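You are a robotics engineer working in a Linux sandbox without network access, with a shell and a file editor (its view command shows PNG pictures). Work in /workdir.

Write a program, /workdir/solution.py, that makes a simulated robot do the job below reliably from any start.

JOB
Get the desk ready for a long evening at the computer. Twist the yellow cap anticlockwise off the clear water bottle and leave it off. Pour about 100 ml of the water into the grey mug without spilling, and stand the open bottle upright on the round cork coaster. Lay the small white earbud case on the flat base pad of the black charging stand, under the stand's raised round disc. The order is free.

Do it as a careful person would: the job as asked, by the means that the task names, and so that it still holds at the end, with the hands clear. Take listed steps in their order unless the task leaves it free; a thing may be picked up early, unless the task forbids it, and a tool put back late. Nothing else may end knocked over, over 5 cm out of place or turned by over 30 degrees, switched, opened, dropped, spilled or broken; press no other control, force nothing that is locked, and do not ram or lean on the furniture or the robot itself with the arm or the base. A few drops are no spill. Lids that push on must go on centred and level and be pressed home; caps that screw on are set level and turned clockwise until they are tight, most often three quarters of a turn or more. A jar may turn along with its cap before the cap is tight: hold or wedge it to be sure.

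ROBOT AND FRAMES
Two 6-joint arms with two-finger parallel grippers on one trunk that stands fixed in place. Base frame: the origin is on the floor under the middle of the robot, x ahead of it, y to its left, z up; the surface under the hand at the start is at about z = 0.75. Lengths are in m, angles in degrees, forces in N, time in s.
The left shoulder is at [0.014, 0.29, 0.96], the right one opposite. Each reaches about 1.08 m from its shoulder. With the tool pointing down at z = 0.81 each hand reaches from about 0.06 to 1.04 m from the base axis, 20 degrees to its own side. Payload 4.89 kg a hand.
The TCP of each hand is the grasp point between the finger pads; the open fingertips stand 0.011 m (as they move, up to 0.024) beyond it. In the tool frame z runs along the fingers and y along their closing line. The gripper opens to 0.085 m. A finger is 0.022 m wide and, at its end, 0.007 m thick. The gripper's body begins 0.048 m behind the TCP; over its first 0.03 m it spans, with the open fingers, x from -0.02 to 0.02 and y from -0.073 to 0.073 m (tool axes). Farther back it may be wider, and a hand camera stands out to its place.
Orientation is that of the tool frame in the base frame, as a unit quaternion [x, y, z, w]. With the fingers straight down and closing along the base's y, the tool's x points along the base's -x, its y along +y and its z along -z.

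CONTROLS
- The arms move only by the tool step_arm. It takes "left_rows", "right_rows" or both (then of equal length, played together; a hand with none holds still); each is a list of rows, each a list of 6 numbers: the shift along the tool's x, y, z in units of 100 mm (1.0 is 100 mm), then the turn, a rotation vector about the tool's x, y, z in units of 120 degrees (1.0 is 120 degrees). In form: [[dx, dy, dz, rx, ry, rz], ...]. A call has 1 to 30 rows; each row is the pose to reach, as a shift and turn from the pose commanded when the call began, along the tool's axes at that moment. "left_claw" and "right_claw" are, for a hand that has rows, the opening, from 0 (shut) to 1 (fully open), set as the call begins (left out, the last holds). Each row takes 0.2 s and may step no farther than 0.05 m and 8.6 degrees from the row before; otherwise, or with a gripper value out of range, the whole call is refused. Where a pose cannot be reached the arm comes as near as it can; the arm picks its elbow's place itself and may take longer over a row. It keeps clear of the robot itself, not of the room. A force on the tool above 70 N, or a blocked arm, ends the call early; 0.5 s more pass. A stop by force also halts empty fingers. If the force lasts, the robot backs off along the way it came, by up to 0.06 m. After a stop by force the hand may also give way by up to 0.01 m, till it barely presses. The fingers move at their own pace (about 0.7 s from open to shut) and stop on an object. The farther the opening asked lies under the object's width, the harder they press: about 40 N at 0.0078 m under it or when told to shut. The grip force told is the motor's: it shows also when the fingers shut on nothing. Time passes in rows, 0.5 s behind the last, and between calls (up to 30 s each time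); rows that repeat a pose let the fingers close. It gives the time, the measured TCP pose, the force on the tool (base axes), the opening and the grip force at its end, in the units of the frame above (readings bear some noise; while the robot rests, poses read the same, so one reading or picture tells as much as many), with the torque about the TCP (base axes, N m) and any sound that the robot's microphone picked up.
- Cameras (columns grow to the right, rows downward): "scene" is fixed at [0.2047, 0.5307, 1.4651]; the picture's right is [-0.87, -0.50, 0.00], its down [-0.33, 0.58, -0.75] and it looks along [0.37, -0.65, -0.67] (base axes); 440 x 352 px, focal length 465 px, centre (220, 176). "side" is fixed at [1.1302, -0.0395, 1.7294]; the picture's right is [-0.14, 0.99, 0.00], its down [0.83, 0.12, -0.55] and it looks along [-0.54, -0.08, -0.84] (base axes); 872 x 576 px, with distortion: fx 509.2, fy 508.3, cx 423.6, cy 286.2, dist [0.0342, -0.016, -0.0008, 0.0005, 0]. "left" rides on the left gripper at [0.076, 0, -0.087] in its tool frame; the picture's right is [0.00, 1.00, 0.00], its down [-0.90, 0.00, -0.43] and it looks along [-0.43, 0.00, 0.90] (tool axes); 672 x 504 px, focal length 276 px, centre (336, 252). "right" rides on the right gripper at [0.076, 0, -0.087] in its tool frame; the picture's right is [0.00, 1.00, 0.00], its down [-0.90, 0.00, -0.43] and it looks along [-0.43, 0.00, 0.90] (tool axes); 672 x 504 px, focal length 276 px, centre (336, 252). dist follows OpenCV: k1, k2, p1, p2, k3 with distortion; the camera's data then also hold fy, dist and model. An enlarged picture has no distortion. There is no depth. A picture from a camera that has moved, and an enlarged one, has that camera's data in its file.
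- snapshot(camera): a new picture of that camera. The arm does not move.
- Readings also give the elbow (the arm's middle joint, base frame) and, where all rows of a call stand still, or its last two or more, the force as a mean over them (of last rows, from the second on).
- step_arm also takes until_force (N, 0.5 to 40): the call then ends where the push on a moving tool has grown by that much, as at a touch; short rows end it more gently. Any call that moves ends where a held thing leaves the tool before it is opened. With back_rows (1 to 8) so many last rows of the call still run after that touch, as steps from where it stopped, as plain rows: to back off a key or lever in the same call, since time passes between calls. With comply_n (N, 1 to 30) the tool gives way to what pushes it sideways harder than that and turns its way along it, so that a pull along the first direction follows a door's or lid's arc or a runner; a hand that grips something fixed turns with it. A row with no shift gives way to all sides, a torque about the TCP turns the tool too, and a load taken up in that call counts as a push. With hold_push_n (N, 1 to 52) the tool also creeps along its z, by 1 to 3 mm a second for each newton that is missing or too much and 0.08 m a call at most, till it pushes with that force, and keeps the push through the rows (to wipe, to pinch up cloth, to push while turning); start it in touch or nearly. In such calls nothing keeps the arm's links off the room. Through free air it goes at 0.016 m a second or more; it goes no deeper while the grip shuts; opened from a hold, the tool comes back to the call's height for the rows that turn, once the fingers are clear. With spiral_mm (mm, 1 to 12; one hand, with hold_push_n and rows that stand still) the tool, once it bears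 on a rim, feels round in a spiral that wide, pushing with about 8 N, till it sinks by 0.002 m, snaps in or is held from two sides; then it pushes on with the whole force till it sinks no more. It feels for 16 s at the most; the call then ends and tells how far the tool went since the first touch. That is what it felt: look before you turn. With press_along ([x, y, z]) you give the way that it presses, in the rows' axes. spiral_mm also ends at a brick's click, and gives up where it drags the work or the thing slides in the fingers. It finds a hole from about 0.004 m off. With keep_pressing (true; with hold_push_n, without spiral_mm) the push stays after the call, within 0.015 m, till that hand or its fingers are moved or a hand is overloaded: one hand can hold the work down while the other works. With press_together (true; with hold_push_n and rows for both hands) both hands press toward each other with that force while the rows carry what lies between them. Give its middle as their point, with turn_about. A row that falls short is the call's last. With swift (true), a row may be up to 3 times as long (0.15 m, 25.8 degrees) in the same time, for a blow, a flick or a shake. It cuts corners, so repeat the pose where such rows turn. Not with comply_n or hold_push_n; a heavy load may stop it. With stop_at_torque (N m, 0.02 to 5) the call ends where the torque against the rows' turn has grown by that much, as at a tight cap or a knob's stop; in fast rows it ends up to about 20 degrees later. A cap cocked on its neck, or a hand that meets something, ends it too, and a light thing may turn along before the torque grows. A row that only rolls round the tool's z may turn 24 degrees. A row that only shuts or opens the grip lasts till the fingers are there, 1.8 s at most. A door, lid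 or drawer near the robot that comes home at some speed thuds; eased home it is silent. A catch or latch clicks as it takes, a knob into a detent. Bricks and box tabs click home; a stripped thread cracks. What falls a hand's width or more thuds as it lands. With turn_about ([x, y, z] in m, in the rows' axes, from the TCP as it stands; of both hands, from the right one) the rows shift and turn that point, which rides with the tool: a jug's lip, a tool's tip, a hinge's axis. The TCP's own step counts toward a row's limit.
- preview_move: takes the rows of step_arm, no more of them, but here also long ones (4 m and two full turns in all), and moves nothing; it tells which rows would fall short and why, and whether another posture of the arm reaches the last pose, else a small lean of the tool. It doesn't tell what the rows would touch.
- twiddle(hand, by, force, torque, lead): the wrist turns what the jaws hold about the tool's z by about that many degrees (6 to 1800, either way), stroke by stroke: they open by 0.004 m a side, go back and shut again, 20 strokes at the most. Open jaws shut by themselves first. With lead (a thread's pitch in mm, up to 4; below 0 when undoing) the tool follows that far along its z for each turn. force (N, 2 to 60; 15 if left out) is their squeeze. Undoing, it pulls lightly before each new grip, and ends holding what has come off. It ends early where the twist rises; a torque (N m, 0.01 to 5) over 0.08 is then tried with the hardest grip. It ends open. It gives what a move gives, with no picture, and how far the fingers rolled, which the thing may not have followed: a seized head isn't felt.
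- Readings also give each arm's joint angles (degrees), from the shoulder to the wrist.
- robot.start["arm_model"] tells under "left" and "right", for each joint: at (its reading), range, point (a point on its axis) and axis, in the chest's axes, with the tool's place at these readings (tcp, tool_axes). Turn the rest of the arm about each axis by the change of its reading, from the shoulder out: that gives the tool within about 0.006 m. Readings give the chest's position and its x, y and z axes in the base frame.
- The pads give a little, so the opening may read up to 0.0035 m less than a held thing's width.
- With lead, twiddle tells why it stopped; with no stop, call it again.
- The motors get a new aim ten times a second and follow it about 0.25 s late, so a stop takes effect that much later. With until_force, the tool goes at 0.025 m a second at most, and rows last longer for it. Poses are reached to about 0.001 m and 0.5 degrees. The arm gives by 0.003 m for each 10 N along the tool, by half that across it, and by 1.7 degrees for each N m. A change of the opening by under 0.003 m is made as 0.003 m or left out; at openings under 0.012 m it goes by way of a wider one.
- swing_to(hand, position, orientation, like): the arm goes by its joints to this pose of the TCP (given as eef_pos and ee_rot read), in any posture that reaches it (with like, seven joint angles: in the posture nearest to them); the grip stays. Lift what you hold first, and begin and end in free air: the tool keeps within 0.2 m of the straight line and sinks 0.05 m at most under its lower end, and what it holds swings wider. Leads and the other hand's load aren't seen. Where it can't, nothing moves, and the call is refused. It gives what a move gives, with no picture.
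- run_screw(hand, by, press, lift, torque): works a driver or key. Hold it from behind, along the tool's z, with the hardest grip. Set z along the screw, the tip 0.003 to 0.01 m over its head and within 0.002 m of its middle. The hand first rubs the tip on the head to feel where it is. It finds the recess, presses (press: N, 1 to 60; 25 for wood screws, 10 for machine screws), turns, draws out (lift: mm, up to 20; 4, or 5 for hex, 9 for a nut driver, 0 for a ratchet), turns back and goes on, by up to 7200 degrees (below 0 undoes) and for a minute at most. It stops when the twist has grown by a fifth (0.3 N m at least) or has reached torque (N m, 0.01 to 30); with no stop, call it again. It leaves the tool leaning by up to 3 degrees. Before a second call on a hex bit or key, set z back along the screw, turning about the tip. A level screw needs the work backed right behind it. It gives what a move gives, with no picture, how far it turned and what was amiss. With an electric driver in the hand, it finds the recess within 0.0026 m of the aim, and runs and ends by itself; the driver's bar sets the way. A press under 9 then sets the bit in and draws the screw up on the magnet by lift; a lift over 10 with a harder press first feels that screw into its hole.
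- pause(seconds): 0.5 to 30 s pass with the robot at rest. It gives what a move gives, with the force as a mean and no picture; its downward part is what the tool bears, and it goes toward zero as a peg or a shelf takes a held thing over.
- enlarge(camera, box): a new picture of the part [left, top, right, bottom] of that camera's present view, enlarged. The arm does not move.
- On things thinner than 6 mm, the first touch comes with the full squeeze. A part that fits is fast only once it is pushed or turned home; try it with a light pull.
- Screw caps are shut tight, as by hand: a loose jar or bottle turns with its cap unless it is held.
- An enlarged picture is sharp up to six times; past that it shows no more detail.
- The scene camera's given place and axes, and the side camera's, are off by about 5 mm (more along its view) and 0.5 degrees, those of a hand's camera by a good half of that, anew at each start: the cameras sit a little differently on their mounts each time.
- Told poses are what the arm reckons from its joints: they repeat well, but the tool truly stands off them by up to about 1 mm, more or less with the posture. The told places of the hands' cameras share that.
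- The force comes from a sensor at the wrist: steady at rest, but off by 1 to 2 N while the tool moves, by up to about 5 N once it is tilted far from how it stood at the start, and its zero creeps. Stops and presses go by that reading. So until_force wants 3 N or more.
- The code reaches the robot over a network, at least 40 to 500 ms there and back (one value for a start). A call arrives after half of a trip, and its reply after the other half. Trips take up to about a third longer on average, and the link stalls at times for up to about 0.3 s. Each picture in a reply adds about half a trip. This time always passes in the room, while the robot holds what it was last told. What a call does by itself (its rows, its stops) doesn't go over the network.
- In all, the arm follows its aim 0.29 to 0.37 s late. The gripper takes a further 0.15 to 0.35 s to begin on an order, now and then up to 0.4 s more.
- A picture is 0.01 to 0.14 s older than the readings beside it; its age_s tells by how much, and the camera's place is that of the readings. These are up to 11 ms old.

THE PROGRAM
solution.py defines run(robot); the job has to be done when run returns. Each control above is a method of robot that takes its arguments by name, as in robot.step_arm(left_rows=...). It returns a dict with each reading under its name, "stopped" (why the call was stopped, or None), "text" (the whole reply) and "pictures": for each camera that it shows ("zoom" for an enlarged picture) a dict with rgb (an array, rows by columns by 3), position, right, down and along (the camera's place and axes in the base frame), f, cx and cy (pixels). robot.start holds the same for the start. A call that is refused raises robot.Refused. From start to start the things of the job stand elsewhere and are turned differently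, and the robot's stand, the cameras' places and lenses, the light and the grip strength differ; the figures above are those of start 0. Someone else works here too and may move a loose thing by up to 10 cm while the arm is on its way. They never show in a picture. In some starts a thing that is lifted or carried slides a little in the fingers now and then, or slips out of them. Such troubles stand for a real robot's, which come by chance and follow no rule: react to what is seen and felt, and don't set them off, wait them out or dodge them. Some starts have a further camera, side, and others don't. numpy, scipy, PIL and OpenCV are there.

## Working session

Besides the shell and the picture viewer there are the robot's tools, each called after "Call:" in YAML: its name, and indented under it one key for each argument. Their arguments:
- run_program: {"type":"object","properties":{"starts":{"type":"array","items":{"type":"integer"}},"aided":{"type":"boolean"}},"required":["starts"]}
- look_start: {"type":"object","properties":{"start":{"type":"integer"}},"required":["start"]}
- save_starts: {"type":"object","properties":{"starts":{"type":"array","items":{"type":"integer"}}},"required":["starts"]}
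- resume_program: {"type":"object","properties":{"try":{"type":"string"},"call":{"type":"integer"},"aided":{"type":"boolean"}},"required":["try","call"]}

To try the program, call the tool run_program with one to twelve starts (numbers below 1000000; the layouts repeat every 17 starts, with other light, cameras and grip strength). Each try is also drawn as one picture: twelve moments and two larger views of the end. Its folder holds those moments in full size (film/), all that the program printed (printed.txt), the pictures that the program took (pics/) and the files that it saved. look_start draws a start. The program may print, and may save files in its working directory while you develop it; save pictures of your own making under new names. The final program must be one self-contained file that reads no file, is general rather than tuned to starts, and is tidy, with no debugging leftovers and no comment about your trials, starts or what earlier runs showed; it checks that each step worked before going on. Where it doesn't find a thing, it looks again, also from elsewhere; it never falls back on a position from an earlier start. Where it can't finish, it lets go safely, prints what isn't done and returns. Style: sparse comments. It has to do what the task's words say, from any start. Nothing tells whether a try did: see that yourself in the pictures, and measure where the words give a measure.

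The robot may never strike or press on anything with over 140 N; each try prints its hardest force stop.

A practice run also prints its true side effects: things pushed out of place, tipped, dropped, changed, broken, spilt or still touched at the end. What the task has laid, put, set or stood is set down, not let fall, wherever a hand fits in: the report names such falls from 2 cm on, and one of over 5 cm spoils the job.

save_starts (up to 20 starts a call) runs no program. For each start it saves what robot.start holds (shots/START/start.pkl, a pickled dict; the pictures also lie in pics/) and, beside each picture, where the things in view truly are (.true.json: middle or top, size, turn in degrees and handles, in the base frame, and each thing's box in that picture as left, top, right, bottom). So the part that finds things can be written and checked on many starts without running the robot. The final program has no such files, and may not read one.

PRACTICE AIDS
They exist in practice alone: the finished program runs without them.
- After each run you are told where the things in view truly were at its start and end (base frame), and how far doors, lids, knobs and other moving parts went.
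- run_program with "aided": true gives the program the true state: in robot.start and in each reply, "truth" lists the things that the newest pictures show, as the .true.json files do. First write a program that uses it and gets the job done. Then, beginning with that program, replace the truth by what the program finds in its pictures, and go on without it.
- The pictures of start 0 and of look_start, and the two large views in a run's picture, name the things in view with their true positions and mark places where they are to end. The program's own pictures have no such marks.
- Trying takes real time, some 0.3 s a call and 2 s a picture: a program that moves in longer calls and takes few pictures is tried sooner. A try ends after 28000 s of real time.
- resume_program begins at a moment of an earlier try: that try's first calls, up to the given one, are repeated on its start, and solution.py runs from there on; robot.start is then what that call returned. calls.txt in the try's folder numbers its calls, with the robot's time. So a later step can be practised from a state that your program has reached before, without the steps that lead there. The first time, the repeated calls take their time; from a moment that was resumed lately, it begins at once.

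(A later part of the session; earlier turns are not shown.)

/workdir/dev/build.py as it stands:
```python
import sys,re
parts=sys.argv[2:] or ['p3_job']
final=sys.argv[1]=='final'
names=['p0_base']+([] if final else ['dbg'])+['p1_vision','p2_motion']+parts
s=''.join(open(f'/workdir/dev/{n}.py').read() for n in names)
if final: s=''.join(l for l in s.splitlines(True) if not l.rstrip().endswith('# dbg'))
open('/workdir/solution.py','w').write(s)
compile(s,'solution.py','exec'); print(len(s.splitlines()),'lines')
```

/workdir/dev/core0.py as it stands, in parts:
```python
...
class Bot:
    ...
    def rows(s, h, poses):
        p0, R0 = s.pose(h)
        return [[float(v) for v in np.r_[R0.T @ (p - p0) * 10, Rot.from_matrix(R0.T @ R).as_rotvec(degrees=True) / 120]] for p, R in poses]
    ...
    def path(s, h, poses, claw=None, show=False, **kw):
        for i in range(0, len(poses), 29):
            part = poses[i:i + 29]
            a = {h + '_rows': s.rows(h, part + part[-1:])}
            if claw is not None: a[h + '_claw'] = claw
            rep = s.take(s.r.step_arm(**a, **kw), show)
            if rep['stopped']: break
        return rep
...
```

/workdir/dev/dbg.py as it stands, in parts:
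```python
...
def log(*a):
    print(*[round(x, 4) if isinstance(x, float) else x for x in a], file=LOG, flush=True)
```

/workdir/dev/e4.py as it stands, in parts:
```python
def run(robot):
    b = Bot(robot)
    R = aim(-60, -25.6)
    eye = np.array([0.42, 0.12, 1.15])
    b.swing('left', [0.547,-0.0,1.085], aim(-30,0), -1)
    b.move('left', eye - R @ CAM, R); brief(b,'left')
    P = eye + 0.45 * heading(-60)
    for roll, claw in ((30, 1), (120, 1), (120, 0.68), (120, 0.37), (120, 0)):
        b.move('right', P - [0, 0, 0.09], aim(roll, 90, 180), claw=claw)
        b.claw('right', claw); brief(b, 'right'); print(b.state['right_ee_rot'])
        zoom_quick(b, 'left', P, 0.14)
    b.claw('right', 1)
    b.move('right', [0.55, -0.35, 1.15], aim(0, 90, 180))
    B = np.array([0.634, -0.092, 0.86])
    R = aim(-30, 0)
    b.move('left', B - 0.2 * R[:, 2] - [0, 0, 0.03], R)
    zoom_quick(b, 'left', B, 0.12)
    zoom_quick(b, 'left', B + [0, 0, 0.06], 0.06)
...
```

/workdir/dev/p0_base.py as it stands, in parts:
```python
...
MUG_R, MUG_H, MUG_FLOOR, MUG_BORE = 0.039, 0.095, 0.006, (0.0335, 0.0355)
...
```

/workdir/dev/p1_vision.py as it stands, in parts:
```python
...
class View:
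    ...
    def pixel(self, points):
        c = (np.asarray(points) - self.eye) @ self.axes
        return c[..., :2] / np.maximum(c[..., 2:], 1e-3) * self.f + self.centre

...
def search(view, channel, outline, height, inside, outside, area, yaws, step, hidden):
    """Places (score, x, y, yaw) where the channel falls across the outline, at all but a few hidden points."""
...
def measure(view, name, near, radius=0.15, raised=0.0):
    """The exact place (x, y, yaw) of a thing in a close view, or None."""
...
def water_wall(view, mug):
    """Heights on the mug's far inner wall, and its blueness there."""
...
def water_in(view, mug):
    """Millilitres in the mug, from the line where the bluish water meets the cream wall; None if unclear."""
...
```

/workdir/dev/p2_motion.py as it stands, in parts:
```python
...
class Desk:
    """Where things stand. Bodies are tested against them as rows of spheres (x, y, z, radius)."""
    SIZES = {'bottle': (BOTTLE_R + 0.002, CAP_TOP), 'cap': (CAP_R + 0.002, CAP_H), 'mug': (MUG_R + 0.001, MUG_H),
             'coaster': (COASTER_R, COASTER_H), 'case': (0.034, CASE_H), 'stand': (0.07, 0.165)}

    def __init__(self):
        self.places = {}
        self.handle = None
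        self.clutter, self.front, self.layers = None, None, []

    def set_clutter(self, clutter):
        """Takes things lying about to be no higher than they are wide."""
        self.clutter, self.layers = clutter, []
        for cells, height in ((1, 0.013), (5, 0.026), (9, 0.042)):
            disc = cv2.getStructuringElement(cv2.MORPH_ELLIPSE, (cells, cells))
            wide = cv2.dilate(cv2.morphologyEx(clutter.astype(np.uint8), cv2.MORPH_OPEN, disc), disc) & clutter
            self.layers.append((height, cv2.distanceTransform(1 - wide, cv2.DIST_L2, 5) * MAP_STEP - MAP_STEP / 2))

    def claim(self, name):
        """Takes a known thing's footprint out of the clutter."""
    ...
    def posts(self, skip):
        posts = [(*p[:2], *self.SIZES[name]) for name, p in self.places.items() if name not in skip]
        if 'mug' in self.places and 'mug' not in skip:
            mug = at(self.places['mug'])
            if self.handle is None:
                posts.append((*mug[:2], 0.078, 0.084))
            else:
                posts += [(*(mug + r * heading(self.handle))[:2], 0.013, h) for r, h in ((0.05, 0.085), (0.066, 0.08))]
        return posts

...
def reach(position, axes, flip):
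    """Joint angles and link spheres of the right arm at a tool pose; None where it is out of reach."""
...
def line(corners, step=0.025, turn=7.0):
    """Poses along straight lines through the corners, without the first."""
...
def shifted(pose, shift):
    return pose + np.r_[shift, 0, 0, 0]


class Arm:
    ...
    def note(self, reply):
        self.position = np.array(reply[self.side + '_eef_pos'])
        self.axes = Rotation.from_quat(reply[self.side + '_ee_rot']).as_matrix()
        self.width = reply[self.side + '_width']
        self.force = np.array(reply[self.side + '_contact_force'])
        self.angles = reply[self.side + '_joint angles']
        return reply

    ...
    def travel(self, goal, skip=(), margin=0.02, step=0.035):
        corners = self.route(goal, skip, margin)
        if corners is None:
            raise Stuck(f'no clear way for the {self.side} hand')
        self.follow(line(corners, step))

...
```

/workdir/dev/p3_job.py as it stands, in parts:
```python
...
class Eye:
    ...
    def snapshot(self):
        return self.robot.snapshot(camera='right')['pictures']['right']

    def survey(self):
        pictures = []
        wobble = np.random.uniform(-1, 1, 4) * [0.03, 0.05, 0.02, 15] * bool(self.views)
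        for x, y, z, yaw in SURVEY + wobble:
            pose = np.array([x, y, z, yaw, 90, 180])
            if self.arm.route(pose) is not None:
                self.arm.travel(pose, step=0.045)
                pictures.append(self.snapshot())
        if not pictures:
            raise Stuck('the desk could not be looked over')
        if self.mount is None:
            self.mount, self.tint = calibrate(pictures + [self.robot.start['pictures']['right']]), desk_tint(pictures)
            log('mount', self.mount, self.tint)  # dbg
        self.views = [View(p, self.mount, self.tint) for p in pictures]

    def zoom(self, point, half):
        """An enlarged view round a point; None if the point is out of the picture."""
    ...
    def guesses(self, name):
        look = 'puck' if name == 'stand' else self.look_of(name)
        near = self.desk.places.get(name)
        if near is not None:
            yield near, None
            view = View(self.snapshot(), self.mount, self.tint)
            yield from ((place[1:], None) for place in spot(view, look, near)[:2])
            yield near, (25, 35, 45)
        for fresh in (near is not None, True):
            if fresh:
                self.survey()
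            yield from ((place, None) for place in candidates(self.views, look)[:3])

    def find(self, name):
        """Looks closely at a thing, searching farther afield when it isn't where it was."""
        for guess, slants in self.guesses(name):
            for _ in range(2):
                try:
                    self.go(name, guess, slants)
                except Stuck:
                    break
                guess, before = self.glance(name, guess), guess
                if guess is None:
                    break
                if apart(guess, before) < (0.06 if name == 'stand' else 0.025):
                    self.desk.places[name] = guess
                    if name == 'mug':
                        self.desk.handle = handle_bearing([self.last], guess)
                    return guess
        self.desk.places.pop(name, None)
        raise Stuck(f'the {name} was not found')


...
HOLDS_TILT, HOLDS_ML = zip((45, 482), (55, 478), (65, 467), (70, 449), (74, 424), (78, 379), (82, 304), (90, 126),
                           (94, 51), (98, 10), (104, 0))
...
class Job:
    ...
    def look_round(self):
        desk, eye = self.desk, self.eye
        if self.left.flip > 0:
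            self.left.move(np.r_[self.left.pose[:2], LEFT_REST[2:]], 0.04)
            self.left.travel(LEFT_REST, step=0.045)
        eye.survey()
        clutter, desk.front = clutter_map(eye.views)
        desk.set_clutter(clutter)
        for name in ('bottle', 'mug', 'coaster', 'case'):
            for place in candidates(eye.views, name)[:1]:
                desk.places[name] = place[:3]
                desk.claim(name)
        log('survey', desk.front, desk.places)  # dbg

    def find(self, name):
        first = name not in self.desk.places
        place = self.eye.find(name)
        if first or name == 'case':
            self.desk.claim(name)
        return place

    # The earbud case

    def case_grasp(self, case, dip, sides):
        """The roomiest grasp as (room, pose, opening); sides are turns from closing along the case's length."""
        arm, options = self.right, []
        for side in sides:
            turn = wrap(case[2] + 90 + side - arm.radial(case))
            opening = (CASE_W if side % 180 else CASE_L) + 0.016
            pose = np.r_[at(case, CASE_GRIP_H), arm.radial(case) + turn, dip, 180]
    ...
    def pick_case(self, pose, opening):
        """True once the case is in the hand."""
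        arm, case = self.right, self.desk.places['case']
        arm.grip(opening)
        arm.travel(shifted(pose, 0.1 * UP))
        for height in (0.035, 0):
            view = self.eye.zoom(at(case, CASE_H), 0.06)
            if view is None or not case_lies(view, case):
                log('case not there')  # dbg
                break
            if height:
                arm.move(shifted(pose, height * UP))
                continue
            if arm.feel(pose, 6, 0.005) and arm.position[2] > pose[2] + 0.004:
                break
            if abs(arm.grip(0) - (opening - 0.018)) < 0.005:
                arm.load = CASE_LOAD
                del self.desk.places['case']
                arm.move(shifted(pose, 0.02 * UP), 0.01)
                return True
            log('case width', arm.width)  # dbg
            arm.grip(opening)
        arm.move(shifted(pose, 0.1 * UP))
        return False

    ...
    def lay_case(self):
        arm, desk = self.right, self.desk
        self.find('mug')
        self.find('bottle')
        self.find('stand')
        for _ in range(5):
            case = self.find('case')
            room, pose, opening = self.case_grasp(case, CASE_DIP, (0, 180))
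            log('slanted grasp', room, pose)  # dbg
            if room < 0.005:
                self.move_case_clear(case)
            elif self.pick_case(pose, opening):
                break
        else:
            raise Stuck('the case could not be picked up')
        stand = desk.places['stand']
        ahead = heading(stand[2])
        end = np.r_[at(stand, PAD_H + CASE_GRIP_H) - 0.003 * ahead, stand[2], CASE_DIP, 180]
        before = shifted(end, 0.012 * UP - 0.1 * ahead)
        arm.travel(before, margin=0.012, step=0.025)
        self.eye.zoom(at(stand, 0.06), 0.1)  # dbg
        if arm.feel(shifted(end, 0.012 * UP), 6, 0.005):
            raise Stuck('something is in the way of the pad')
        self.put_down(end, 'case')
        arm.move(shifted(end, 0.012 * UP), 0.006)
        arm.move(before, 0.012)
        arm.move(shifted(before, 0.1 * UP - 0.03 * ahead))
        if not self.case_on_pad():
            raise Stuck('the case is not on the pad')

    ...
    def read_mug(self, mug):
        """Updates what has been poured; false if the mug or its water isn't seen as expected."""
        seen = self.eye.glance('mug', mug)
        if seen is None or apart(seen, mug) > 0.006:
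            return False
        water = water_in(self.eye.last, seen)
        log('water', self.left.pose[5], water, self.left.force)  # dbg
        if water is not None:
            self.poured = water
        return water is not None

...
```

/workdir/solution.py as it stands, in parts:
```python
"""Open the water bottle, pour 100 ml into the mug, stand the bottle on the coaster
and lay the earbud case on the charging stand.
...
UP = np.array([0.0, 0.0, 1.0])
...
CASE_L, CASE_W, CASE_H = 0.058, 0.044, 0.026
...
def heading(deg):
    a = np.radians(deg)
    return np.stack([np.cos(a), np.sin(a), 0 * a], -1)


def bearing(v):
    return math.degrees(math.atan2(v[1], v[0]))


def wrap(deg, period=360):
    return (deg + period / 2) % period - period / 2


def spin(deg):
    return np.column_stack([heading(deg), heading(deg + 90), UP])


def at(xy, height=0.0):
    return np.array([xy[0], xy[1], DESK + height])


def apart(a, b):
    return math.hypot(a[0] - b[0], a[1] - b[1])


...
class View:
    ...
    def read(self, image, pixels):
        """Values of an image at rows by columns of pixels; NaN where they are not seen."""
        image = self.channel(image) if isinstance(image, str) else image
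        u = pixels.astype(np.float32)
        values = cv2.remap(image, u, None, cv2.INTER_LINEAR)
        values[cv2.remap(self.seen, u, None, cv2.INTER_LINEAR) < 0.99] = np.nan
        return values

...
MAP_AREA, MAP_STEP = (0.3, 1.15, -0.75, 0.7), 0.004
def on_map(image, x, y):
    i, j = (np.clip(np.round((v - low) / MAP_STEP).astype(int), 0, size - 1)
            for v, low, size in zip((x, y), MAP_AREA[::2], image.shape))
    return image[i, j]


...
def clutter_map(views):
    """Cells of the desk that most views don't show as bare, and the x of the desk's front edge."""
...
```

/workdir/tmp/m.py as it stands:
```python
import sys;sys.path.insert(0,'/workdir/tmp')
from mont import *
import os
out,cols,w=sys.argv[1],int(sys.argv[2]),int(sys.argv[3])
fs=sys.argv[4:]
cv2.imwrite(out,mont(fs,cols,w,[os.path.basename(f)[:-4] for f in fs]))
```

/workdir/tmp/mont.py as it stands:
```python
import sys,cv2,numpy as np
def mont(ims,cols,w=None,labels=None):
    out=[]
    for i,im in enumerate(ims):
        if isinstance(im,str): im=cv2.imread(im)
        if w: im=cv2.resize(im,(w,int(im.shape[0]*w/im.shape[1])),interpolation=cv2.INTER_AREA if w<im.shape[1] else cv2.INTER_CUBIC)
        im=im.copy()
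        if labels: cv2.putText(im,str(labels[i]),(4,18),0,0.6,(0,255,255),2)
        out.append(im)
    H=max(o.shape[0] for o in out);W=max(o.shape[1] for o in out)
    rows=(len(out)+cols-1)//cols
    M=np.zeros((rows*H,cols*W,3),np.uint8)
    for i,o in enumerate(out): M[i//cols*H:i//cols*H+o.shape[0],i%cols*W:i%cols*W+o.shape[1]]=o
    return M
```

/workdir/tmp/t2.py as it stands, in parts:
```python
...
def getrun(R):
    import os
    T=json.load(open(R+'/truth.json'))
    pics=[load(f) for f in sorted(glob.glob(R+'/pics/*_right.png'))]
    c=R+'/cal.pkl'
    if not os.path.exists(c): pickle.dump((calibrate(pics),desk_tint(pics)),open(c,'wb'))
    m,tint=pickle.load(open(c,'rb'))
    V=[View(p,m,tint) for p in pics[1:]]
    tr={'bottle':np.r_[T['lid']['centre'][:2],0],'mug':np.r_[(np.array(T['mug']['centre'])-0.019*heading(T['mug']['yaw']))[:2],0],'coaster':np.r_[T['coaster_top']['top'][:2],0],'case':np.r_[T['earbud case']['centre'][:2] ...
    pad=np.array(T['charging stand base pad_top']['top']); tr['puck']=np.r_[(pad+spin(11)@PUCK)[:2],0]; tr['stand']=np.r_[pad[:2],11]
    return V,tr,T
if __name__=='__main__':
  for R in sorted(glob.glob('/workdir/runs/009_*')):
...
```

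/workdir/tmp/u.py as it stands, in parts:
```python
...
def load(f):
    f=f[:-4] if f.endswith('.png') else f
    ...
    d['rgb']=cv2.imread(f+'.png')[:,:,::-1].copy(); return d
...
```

```bash
cd /workdir; cat runs/010_start51/log.txt; python3 tmp/m.py tmp/a.png 4 400 $(ls runs/010_start51/pics/*zoom.png)
```

```text
mount [ 0.0032 -0.0002 -0.002   0.0008 -0.0011  0.0024] [1.0689 1.0111 0.9172]
survey 0.424 {'bottle': array([ 0.487, -0.042,  0.   ]), 'mug': array([ 0.586, -0.382,  0.   ]), 'coaster': array([0.504, 0.118, 0.   ]), 'case': array([ 0.626, -0.252, 30.   ])}
glance mug [ 0.586 -0.382] [ 0.5868 -0.3809  0.    ]
glance bottle [ 0.487 -0.042] [ 0.4915 -0.0449  0.    ]
glance stand [ 0.97  -0.112] [ 0.9485 -0.0727 11.3877]
glance case [ 0.626 -0.252] [ 0.6267 -0.2509 20.3774]
slanted grasp 0.0007 [  0.6257  -0.2481   0.7755 -69.6226  50.     180.    ]
upright grasp 0.02 [  0.6267  -0.2509   0.7755  20.3774  90.     180.    ] 0.06
stopped right stopped in row 6 (right hand): the force on the tool changed by as much as was asked; the commanded pose now lies on the row's line, as far along as the tool got [  0.5594  -0.2003   0.7756 -66.2505  90.     180.    ] [  0.56    -0.2      0.7675 -66.2505  90.     180.    ] [0.  0.6 0.9] 0.044
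stopped right stopped in row 3 (right hand): the force on the tool changed by as much as was asked; the commanded pose now lies on the row's line, as far along as the tool got [  0.5594  -0.2003   0.7756 -66.2505  90.     180.    ] [  0.56    -0.2      0.7675 -66.2505  90.     180.    ] [0.1 0.9 1.3] 0.044
put case [-0.0006 -0.0003  0.0001] [0.1 0.9 1.3] 0.044
glance case [ 0.56 -0.2 ] [  0.5584  -0.1992 -66.5165]
slanted grasp 0.02 [  0.5557  -0.2004   0.7755  23.4835  50.     180.    ]
```

View /workdir/tmp/a.png

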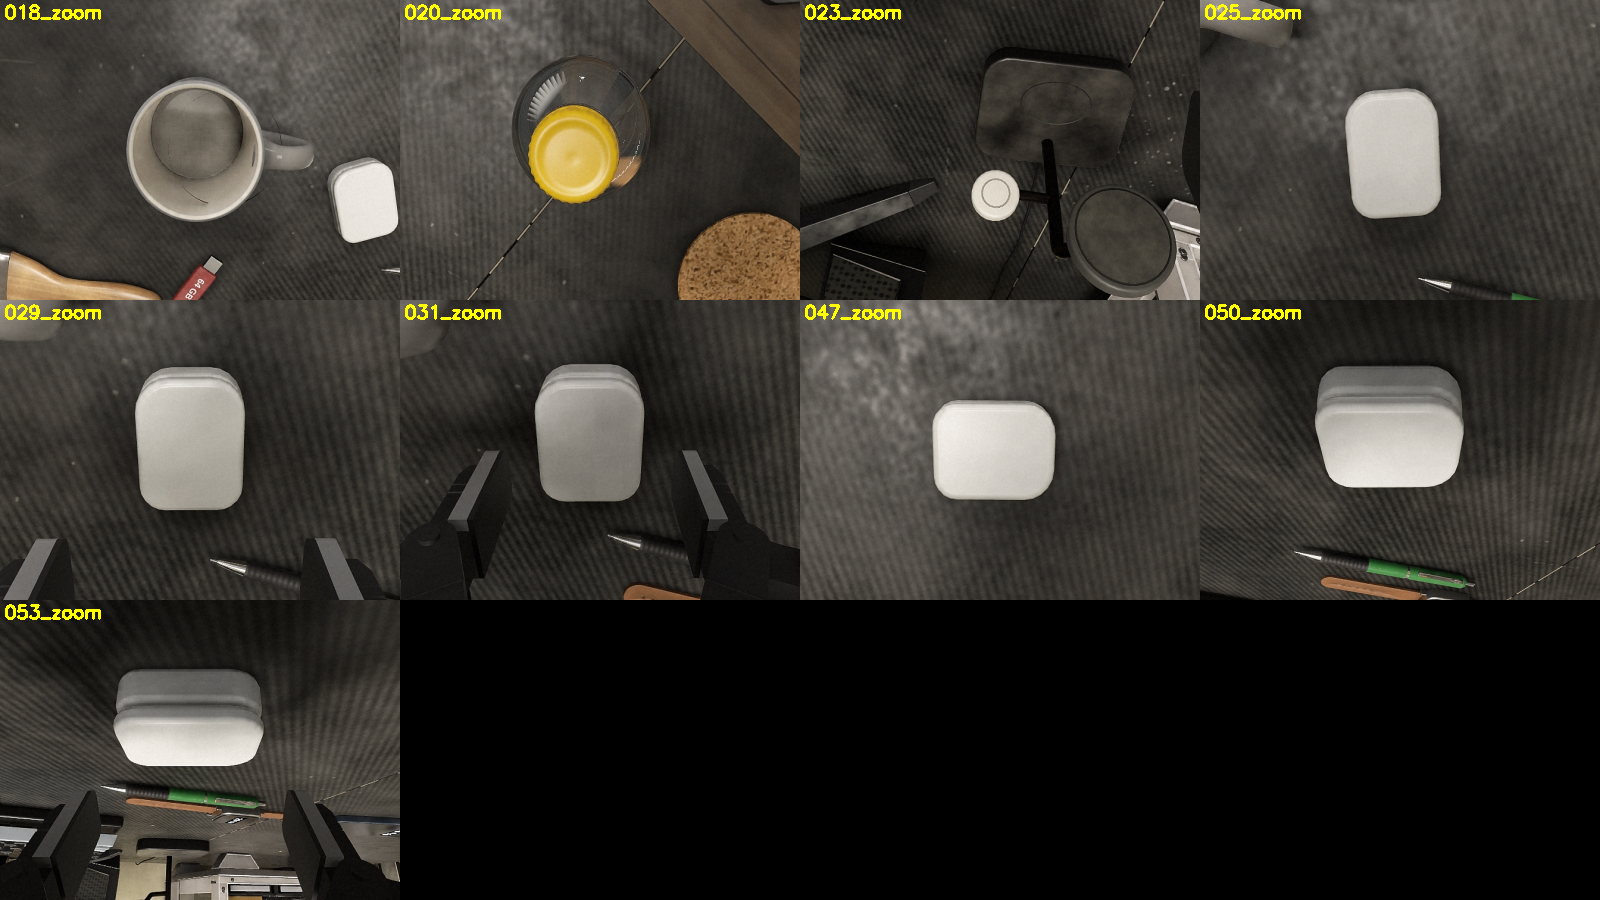

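```bash
cd /workdir; cat > tmp/fake.py <<'E'
import sys,os,json,glob,pickle,time,collections
sys.path.insert(0,'/workdir/tmp'); os.chdir('/workdir/tmp')
src=open('/workdir/solution.py').read()
G={}; exec(src,G); globals().update({k:v for k,v in G.items() if not k.startswith('__')})
def layout(n):
    T={}
    for s in (n,n+17):
      for f in glob.glob(f'/workdir/shots/{s}/pics/*.true.json'):
        d=json.load(open(f)); d=d['things'] if isinstance(d,dict) else d
        for t in d: T[t['name']+('_top' if 'top' in t else '')]=t
    m=T['mug']
    return dict(bottle=np.r_[T['water bottle']['centre'][:2],0],mug=np.r_[(np.array(m['centre'])-0.019*heading(m['yaw']))[:2],0],handle=m['yaw'],coaster=np.r_[T['coaster_top']['top'][:2],0],case=np.r_[T['earbud case']['centre'][:2],wrap(T['earbud case']['yaw'],180)],stand=np.r_[T['charging stand base pad_top']['top'][:2],11])
if not os.path.exists('clutter.pkl'):
    import t2
    V,tr,T=t2.getrun('/workdir/runs/009_start34'); d=Desk(); c,fr=clutter_map(V); d.set_clutter(c)
    for n in ('bottle','mug','coaster','case'): d.places[n]=tr[n]; d.claim(n)
    pickle.dump((d.clutter,fr),open('clutter.pkl','wb'))
C0,F0=pickle.load(open('clutter.pkl','rb'))
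def clutter_for(L):
    dx,dy=L['stand'][0]-0.947,L['stand'][1]+0.074
    M=np.float32([[1,0,dy/MAP_STEP],[0,1,dx/MAP_STEP]])
    return cv2.warpAffine(C0.astype(np.uint8),M,C0.shape[::-1],flags=cv2.INTER_NEAREST)>0,F0+dx
def randomlayout(rng):
    L=layout(int(rng.integers(17))); c,fr=clutter_for(L); D=cv2.distanceTransform((~c).astype(np.uint8),cv2.DIST_L2,5)*MAP_STEP
    R=dict(bottle=.035,mug=.05,coaster=.052,case=.038)
    while True:
        N=dict(L); N['handle']=rng.uniform(-180,180)
        for n in R:
            a=rng.uniform(0,360); N[n]=L[n]+rng.uniform(0,0.1)*heading(a)
        N['case'][2]=rng.uniform(-90,90)
        H=at(N['mug'])+0.06*heading(N['handle'])
        if all(on_map(D,N[n][0],N[n][1])>R[n]+0.004 and N[n][0]>fr+R[n]-0.012 for n in R) and all(apart(N[a],N[b])>R[a]+R[b]+0.012 for a in R for b in R if a<b) and all(apart(H,N[n])>R[n]+0.028 for n in R if n!='mug') and apart(N['case'],N['stand'])>0.12: return N
class Refused(Exception): pass
class Fake:
    Refused=Refused
    def __init__(s,L,n=0):
        s.L=L; st=pickle.load(open(f'/workdir/shots/{n}/start.pkl','rb')); s.s={k:v for k,v in st.items() if k!='pictures'}; s.start=dict(st); s.held={}; s.t=0; s.ml=0; s.v=380; s.job=None; s.carry=collections.defaultdict(float)
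    def rep(s,**k):
        for side,arm in (('left',s.job.left),('right',s.job.right)):
            p=np.array(s.s[side+'_eef_pos']); R=Rotation.from_quat(s.s[side+'_ee_rot']).as_matrix()
            r=reach(p*arm.mirror,R*np.outer(arm.mirror,arm.mirror),s.flip if side=='left' else 1)
            if r is not None: q=r[0].tolist(); s.s[side+'_joint angles']=q[:2]+[0]+q[2:]
        return dict(s.s,**dict(dict(stopped=None,text=''),**k))
    flip=1
    def step_arm(s,until_force=None,**k):
        side='left' if 'left_rows' in k else 'right'; rows=np.array(k[side+'_rows']); assert len(rows)<=30
        d=np.diff(np.vstack([np.zeros(6),rows]),axis=0); assert np.linalg.norm(d[:,:3],axis=1).max()<=0.5,'long row'
        Rs=Rotation.from_rotvec(np.vstack([np.zeros(3),rows[:,3:]])*120,degrees=True); assert np.degrees((Rs[:-1].inv()*Rs[1:]).magnitude()).max()<=8.6,'fast turn'
        s.t+=0.2*len(rows)+0.8
        p=np.array(s.s[side+'_eef_pos']); R=Rotation.from_quat(s.s[side+'_ee_rot'])
        if side in s.held: s.carry[s.held[side][0]]=max(s.carry[s.held[side][0]],(p+R.apply(rows[:,:3]/10))[:,2].max())
        p=p+R.apply(rows[-1,:3]/10); R=R*Rs[-1]; stopped=None
        if side in s.held and until_force:
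            n=s.held[side][0]; z={'case':.7755+0.017*(apart(p,s.L['stand'])<0.03),'cap':.776,'bottle':.84+.006*(apart(p,s.L['coaster'])<0.03)}[n]
            if p[2]<z-0.001: p[2]=z; stopped='the force on the tool changed'
        s.s[side+'_eef_pos']=p.tolist(); s.s[side+'_ee_rot']=R.as_quat().tolist(); M=R.as_matrix()
        if side+'_claw' in k:
            w=k[side+'_claw']*0.085
            if w==0 and side not in s.held:
                n='bottle' if side=='left' else 'case'
                if apart(p,s.L[n])<0.01: s.held[side]=(n,s.L[n][2]-bearing(M[:,1]),0.061 if side=='left' else (0.056 if abs(wrap(s.L[n][2]-bearing(M[:,1]),180))<45 else 0.043))
            if side in s.held:
                if w>s.held[side][2]:
                    n,a,_=s.held.pop(side); s.L[n]=np.r_[p[:2],wrap(a+bearing(M[:,1]),180)]
                else: w=s.held[side][2]
            s.s[side+'_width']=w
        if side=='left' and side in s.held:
            s.L['bottle']=np.r_[p[:2],0]
            h=np.interp(np.degrees(np.arccos(np.clip(M[2,0],-1,1))),HOLDS_TILT,HOLDS_ML)
            if h<s.v: s.ml+=s.v-h; s.v=h
        return s.rep(stopped=stopped)
    def pause(s,seconds): s.t+=seconds; return s.rep()
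    def swing_to(s,hand,position,orientation,like): s.s[hand+'_eef_pos']=position; s.s[hand+'_ee_rot']=orientation; s.flip=-1; return s.rep()
    def twiddle(s,**k):
        s.held['right']=('cap',0,0.031); s.s['right_width']=0.031
        s.s['right_ee_rot']=(Rotation.from_quat(s.s['right_ee_rot'])*Rotation.from_rotvec([0,0,-170],degrees=True)).as_quat().tolist()
        return s.rep(text='it has come off')
    def snapshot(s,camera): return {'pictures':{'right':None}}
    def enlarge(s,camera,box): return {'pictures':{'zoom':None}}
def play(L,n=0,verbose=False):
    L={k:np.copy(v) for k,v in L.items()}; r=Fake(L,n); out=[]; lines=[]
    G['log']=lambda *a: lines.append(' '.join(str(x) for x in a))
    G['print']=lambda *a: out.append(' '.join(map(str,a)))
    G['View']=lambda *a: 'view'; G['calibrate']=lambda p: 0; G['desk_tint']=lambda p: 0
    G['clutter_map']=lambda v: clutter_for(L)
    key=lambda n: {'puck':'stand','neck':'bottle'}.get(n,n)
    G['candidates']=lambda v,n: [np.r_[L[key(n)],1]]
    G['spot']=lambda v,n,near=None,*a,**k: [np.r_[1,L[key(n)]]]
    G['measure']=lambda v,n,near,radius=0.15,*a,**k: L[key(n)].copy() if key(n) in L and apart(L[key(n)],near)<radius else None
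    G['case_lies']=lambda *a: True; G['water_in']=lambda *a: r.ml; G['handle_bearing']=lambda *a: float(L['handle'])
    for k,v in EXTRA.items(): G[k]=v(L,r)
    class J(Job):
        def __init__(s,robot): super().__init__(robot); robot.job=s
    G['Job']=J
    t=time.time(); G['run'](r)
    if verbose: print('\n'.join(l for l in lines if not l.startswith(('glance','water','weight','stopped'))))
    ok=apart(L['case'],L['stand'])<0.008 and apart(L['bottle'],L['coaster'])<0.005 and 90<r.ml<110
    return ok,f"{'ok ' if ok else 'BAD'} sim {r.t:.0f}s cpu {time.time()-t:.0f}s regrasp {sum('upright' in l for l in lines)} carry { {k:round(float(v)-0.75,2) for k,v in r.carry.items()} } {out if not ok else ''}"
EXTRA={}
if os.path.exists('extra.py'): exec(open('extra.py').read())
if __name__=='__main__':
    a=sys.argv[1]
    if a=='all':
        for n in range(int(sys.argv[2]),17,2): print(n,play(layout(n),n)[1],flush=True)
    elif a=='rand':
        bad=0
        for k in range(int(sys.argv[2]),int(sys.argv[3])):
            L=randomlayout(np.random.default_rng(k)); ok,t=play(L,k%17); bad+=not ok
            if not ok: print(k,t,{n:np.round(v,3).tolist() for n,v in L.items()},flush=True)
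        print('bad',bad)
    elif a=='r': k=int(sys.argv[2]); print(play(randomlayout(np.random.default_rng(k)),k%17,True)[1])
    else: print(play(layout(int(a)),int(a),True)[1])
E
python3 - <<'E'
s=open('/workdir/dev/p3_job.py').read()
s=s.replace("before = shifted(end, 0.012 * UP - 0.1 * ahead)","before = shifted(end, 0.012 * UP - 0.09 * ahead)")
s=s.replace("""        arm.travel(before, margin=0.012, step=0.025)
        self.eye.zoom""","""        arm.travel(before, margin=0.012, step=0.025)
        self.eye.zoom""")
open('/workdir/dev/p3_job.py','w').write(s)
s=open('/workdir/dev/p2_motion.py').read()
s=s.replace("""'case': (0.034, CASE_H), 'stand': (0.07, 0.165)}""","""'case': (0.034, CASE_H)}""")
s=s.replace("""for name, p in self.places.items() if name not in skip]
""","""for name, p in self.places.items() if name not in (*skip, 'stand')]
        if 'stand' in self.places and 'stand' not in skip:
            stand = self.places['stand']
            posts += [(*(at(stand) + spin(stand[2]) @ [0.013, y, 0])[:2], 0.048, 0.165) for y in (-0.03, 0, 0.03)]
""")
open('/workdir/dev/p2_motion.py','w').write(s)
E
python3 dev/build.py dev; python3 tmp/fake.py 0
```

```text
1224 lines
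mount 0 0
survey 0.4240000000000001 {'bottle': array([ 0.5, -0. ,  0. ]), 'mug': array([ 0.6, -0.4,  0. ]), 'coaster': array([0.5, 0.1, 0. ]), 'case': array([ 0.6, -0.3, 20. ])}
slanted grasp 0.0006099382846718161 [  0.6  -0.2   0.8 -70.   50.  180. ]
upright grasp 0.01996504361381755 [  0.6  -0.3   0.8  20.   90.  180. ] 0.06
put case [0. 0. 0.] [0. 0. 0.] 0.043
slanted grasp 0.02 [  0.5  -0.2   0.8  22.6  50.  180. ]
put case [0. 0. 0.] [0. 0. 0.] 0.056
on pad [  0.9  -0.1 -79. ] [ 0.9 -0.1 11. ]
side 0.025999999999999933 [  0.5  -0.    0.8 -35.    0.    0. ]
it has come off [27.321274096503053, 12.87398025241541, 0, 100.14983185968777, 113.02381211210317, 90.0, -123.56279924475203] 0.031
put cap [0. 0. 0.] [0. 0. 0.] 0.031
pour plan 0.03600288567860601 -56 -1 0.035 [   0.6   -0.3    1.  -146.    90.   180. ]
side 0.03199999999999994 [  0.5   0.1   0.8 -30.    0.    0. ]
stood [0. 0. 0.] [0. 0. 0.]
bottle on coaster [0.5 0.1 5. ] [0.5 0.1 0. ]
ok  sim 253s cpu 1s regrasp 1 carry {'case': 0.09, 'cap': 0.25, 'bottle': 0.15} 
```

```bash
cd /workdir; (python3 tmp/fake.py all 0 > tmp/o0 2>&1 &  python3 tmp/fake.py all 1 > tmp/o1 2>&1; wait); cat tmp/o0 tmp/o1 | sort -n | cut -c1-200
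```

```text
0 ok  sim 253s cpu 1s regrasp 1 carry {'case': 0.09, 'cap': 0.25, 'bottle': 0.15} 
1 BAD sim 64s cpu 1s regrasp 1 carry {'case': 0.05} ['Not done: no clear way for the right hand']
2 BAD sim 212s cpu 1s regrasp 0 carry {'case': 0.09, 'cap': 0.25, 'bottle': 0.15} ['Not done: the coaster was not found']
3 ok  sim 239s cpu 1s regrasp 1 carry {'case': 0.09, 'cap': 0.25, 'bottle': 0.15} 
4 BAD sim 63s cpu 1s regrasp 1 carry {'case': 0.05} ['Not done: no clear way for the right hand']
5 BAD sim 64s cpu 1s regrasp 1 carry {'case': 0.09} ['Not done: no clear way for the right hand']
6 BAD sim 215s cpu 4s regrasp 0 carry {'case': 0.09, 'cap': 0.25, 'bottle': 0.15} ['Not done: the coaster was not found']
7 ok  sim 216s cpu 1s regrasp 0 carry {'case': 0.09, 'cap': 0.25, 'bottle': 0.15} 
8 BAD sim 187s cpu 1s regrasp 0 carry {'case': 0.09, 'cap': 0.25, 'bottle': 0.15} ['Not done: no clear way for the right hand']
9 BAD sim 38s cpu 1s regrasp 0 carry {'case': 0.05} ['Not done: no clear way for the right hand']
10 ok  sim 231s cpu 1s regrasp 0 carry {'case': 0.09, 'cap': 0.25, 'bottle': 0.15} 
11 BAD sim 62s cpu 1s regrasp 1 carry {'case': 0.05} ['Not done: no clear way for the right hand']
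12 BAD sim 195s cpu 1s regrasp 0 carry {'case': 0.09, 'cap': 0.25, 'bottle': 0.15} ['Not done: no clear way for the right hand']
13 BAD sim 64s cpu 1s regrasp 1 carry {'case': 0.05} ['Not done: no clear way for the right hand']
14 ok  sim 221s cpu 1s regrasp 0 carry {'case': 0.09, 'cap': 0.25, 'bottle': 0.15} 
15 ok  sim 229s cpu 1s regrasp 0 carry {'case': 0.09, 'cap': 0.25, 'bottle': 0.22} 
16 BAD sim 72s cpu 1s regrasp 1 carry {'case': 0.09} ['Not done: no clear way for the right hand']
```

Call:
run_program:
  starts: [51]

```text
start 51: the program ran to its end; ended at 315 s after 146 calls; force stops 0; side effects: none; picture: runs/011_start51/film.png
truly, at the start (base frame, m): water bottle middle [0.492, -0.046, 0.856], turned -132.0 degrees; mug middle [0.587, -0.364, 0.797], turned 90.0 degrees; coaster top [0.504, 0.116, 0.756], turned 124.0 degrees; earbud case middle [0.627, -0.252, 0.758], turned -160.0 degrees; charging stand base pad top [0.947, -0.074, 0.767], turned -79.0 degrees; lid middle [0.492, -0.046, 0.96], turned -132.0 degrees; coaster middle [0.504, 0.116, 0.753], turned 124.0 degrees; earbud case lid middle [0.627, -0.252, 0.771], turned to -0.0 degrees (shut 0.0, open 105.0); red usb stick middle [0.715, -0.376, 0.754], turned 45.0 degrees; blue phone middle [0.722, 0.105, 0.754], turned 11.0 degrees; paint brush middle [0.717, -0.515, 0.758], turned -99.0 degrees; function key middle [0.8, -0.412, 0.776], slid to -0.0 (shut 0.0, open 0.004); second alt key middle [0.801, -0.388, 0.776], slid to -0.0 (shut 0.0, open 0.004); menu key middle [0.799, -0.436, 0.776], slid to -0.0 (shut 0.0, open 0.004); second control key middle [0.798, -0.459, 0.776], slid to -0.0 (shut 0.0, open 0.004); slash key middle [0.819, -0.41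, 0.776], slid to -0.0 (shut 0.0, open 0.004)
truly, at the end (base frame, m): water bottle middle [0.506, 0.116, 0.862], turned -127.0 degrees; mug middle [0.587, -0.364, 0.797], turned 90.0 degrees; coaster top [0.504, 0.116, 0.756], turned 124.0 degrees; earbud case middle [0.949, -0.073, 0.775], turned 102.0 degrees; charging stand base pad top [0.947, -0.074, 0.767], turned -79.0 degrees; coaster middle [0.504, 0.116, 0.753], turned 124.0 degrees; blue phone middle [0.722, 0.105, 0.754], turned 11.0 degrees; desk lamp middle [0.646, 0.492, 0.955], turned 85.0 degrees; buckle watch strap middle [0.723, -0.032, 0.752], turned to 0.9 degrees (shut -20.0, open 75.0); blue pencil middle [0.729, 0.399, 0.819], turned -86.0 degrees; yellow pencil middle [0.742, 0.398, 0.828], turned -86.0 degrees; pen pot middle [0.728, 0.385, 0.799], turned -90.0 degrees; lid middle [0.56, -0.18, 0.756], turned 93.0 degrees; smart watch middle [0.725, -0.085, 0.755], turned 2.0 degrees
truly, parts that move: earbud case lid turns from 0 (shut) to 105 (open) degrees: -0 at the start, -0 to 0.1 on the way, 0.1 at the end; function key slides from 0 (shut) to 4 (open) mm: -0 at the start, -0 to -0 on the way, -0 at the end; second alt key slides from 0 (shut) to 4 (open) mm: -0 at the start, -0 to -0 on the way, -0 at the end; menu key slides from 0 (shut) to 4 (open) mm: -0 at the start, -0 to -0 on the way, -0 at the end; second control key slides from 0 (shut) to 4 (open) mm: -0 at the start, -0 to -0 on the way, -0 at the end; slash key slides from 0 (shut) to 4 (open) mm: -0 at the start, -0 to -0 on the way, -0 at the end; space bar slides from 0 (shut) to 4 (open) mm: -0 at the start, -0 to -0 on the way, -0 at the end; full-stop key slides from 0 (shut) to 4 (open) mm: -0 at the start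, -0 to -0 on the way, -0 at the end
Done; the mug holds about 100 ml.
```

```bash
cd /workdir; grep -v '^stopped\|^glance mug' runs/011_start51/log.txt | tail -42 | cut -c1-220; python3 tmp/m.py tmp/a.png 6 280 $(ls runs/011_start51/pics/*zoom.png | tail -n +10)
```

```text
glance case [ 0.626 -0.25 ] [ 0.6264 -0.2503 20.4025]
slanted grasp 0.0004 [  0.6253  -0.2475   0.7755 -69.5975  50.     180.    ]
upright grasp 0.02 [  0.6264  -0.2503   0.7755  20.4025  90.     180.    ] 0.06
put case [-0.0002 -0.0003  0.0003] [0.2 1.3 0.3] 0.044
glance case [ 0.56 -0.2 ] [  0.5588  -0.1987 -66.3891]
slanted grasp 0.02 [  0.556   -0.1999   0.7755  23.6109  50.     180.    ]
put case [0.0006 0.     0.0008] [ 0.9 -1.5 -4.7] 0.058
glance stand [ 0.9479 -0.0727] [ 0.9482 -0.0723 11.0793]
on pad [ 0.9411 -0.0721  6.1283] [ 0.9482 -0.0723 11.0793]
glance bottle [ 0.4911 -0.0448] [ 0.4911 -0.0446  0.    ]
side 0.026 [  0.4911  -0.0446   0.84   -35.       0.       0.    ]
glance bottle [ 0.4911 -0.0446] [ 0.4886 -0.0469  0.    ]
glance bottle [ 0.4911 -0.0446] [ 0.4887 -0.0469  0.    ]
glance bottle [ 0.4911 -0.0446] [ 0.4886 -0.047   0.    ]
glance bottle [ 0.4911 -0.0446] [ 0.492  -0.0447  0.    ]
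time_s: 171.2
left_eef_pos: [0.4907, -0.0443, 0.8397]
left_ee_rot: [0.674, -0.212, 0.674, 0.213]
left_contact_force: [1.2, -3.0, -2.1]
left_moment: [- [27.5, 12.6, 0.0, 99.2, 111.9, 90.3, -153.6] 0.0316
put cap [ 0.0004 -0.0002  0.0003] [-0.2  0.9  0.4] 0.0316
pour plan 0.0362 -56 -1 0.035 [   0.6364   -0.3466    1.0141 -146.       90.      180.    ]
weight [ 1.2 -2.8 -4.5]
weight [ 0.5 -1.9 -4.6]
water 0.0 0.8816 [ 0.5 -1.9 -4.6]
water -45.0 0.8816 [ 0.3 -2.  -4.2]
water -70.32 0.0 [ 0.2 -2.2 -4.2]
water -75.0667 0.0 [ 0.9 -2.  -3.9]
water -78.1067 0.0 [ 0.7 -2.1 -4.4]
water -79.9733 0.0 [-0.1 -2.1 -4.7]
water -81.84 0.0 [ 0.5 -2.4 -5.1]
water -83.4382 24.7956 [ 0.2 -2.2 -4.2]
water -85.8042 65.1333 [ 0.5 -2.5 -4.1]
water -86.9011 99.6665 [ 0.4 -3.6 -4.1]
weight [ 0.1 -1.8 -4.1]
water -0.0 99.6665 [ 0.1 -1.8 -4.1]
glance coaster [0.504 0.116] [0.5035 0.1174 0.    ]
side 0.032 [  0.5035   0.1174   0.846  -30.       0.       0.    ]
glance coaster [0.5035 0.1174] [0.504  0.1163 0.    ]
stood [ 0.0006  0.     -0.0004] [ 1.  -3.  -0.4]
glance bottle [0.5041 0.1174] [0.5064 0.118  0.    ]
bottle on coaster [0.5064 0.118  0.    ] [0.5035 0.1174 0.    ]
```

View /workdir/tmp/a.png

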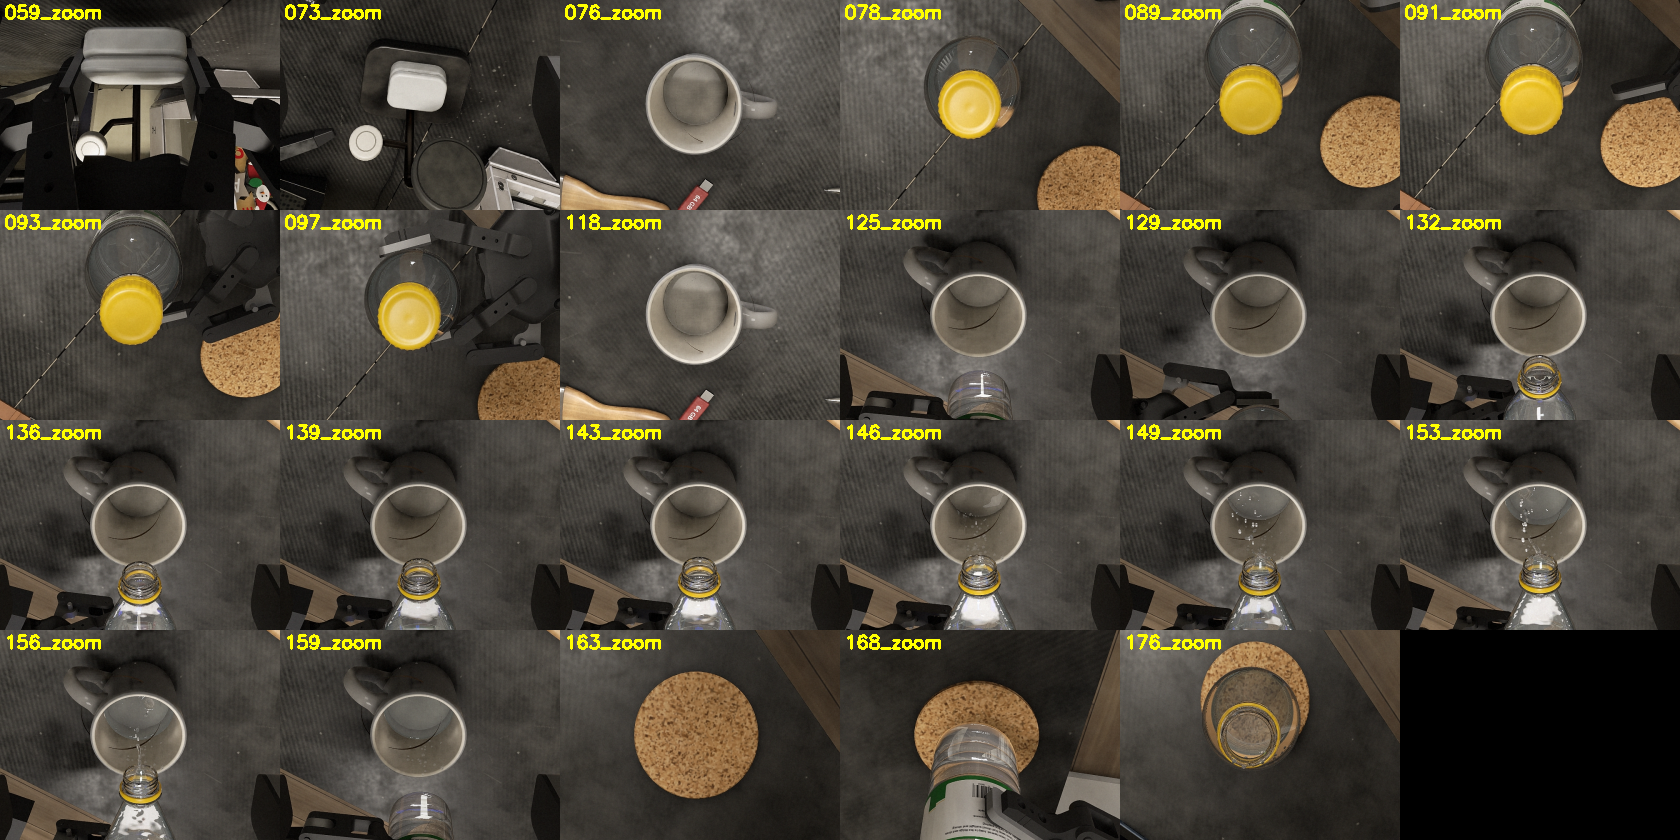

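View /workdir/runs/011_start51/film.png

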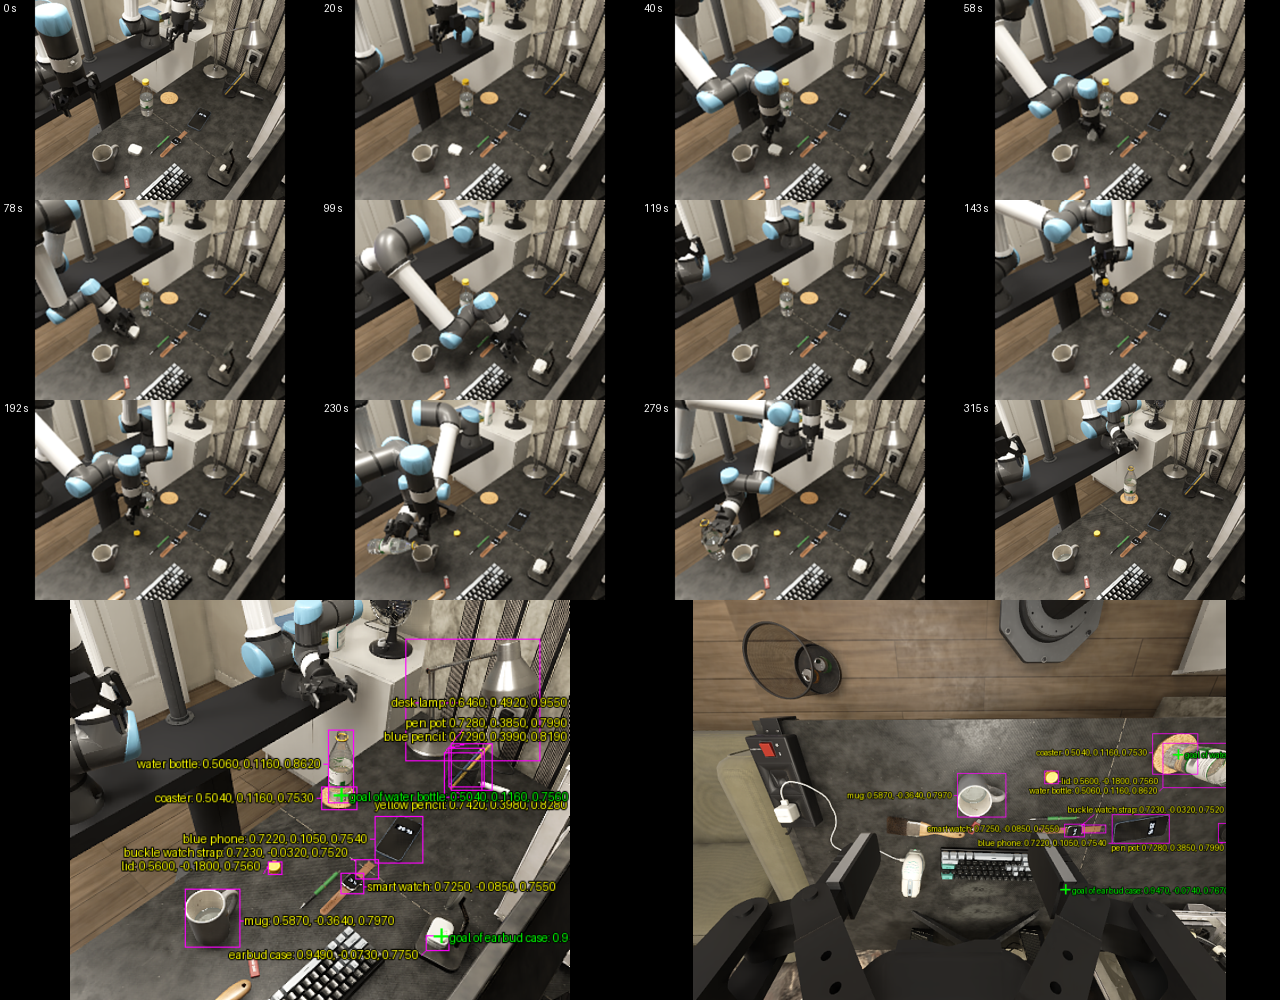

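```bash
cd /workdir; cat > tmp/t6.py <<'E'
import sys; sys.path.insert(0,'/workdir/tmp')
from t2 import *
import re
def calib(R):
    l=open(R+'/log.txt').read(); m=re.search(r'mount \[(.*?)\] \[(.*?)\]',l)
    return np.array(m[1].split(),float),np.array(m[2].split(),float)
def mugviews(R):
    m,t=calib(R); l=open(R+'/log.txt').read(); near=np.array(re.findall(r'glance mug \[(.*?)\]',l)[-1].split(),float); out=[]
    for f in sorted(glob.glob(R+'/pics/*zoom.png')):
        p=load(f); d=at(near,MUG_H)-p['position']; sl=np.degrees(np.arccos(-d[2]/np.linalg.norm(d)))
        if not 25<sl<40 or np.linalg.norm(d)>0.4 or np.abs(View(dict(p,rgb=p['rgb'][:1,:1])).pixel(at(near,MUG_H))-[336,252]).max()>120: continue
        v=View(p,m,t); g=measure(v,'mug',near,0.06)
        if g is not None: out.append((f,v,g))
    return out
def strip(v,g):
    u=v.pixel(at(g,MUG_H)).astype(int); r=int(0.043*v.f/np.linalg.norm(at(g,MUG_H)-v.eye))
    im=cv2.resize(np.clip(v.rgb,0,255).astype(np.uint8)[max(u[1]-r,0):u[1]+r,u[0]-r:u[0]+r,::-1],(360,360))
    h,b=water_wall(v,g); pr=np.nanmedian(b,axis=1)
    pl=np.full((200,360,3),255,np.uint8)
    for z in np.arange(0,0.07,0.01): x=int((z+0.004)/0.079*360); cv2.line(pl,(x,0),(x,200),(200,200,200))
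    ok=np.isfinite(pr); pts=np.c_[(h[ok]+0.004)/0.079*360,100-(pr[ok]-np.nanmedian(pr))*600].astype(np.int32); cv2.polylines(pl,[pts],False,(255,0,0))
    cv2.putText(pl,str(water_in(v,g))[:5],(5,20),0,0.7,(0,0,255),2)
    return np.vstack([im,pl])
if __name__=='__main__':
    import warnings; warnings.simplefilter('ignore')
    n=int(sys.argv[1]); rows=[]
    for R in sys.argv[2:]:
        M=mugviews('/workdir/runs/'+R); rows+=[strip(v,g) for f,v,g in M[-n:]]
    while len(rows)%5: rows.append(rows[0]*0)
    cv2.imwrite('/workdir/tmp/a.png',np.vstack([np.hstack(rows[i:i+5]) for i in range(0,len(rows),5)]))
E
python3 tmp/t6.py 5 011_start51
```

```text
(no output)
```

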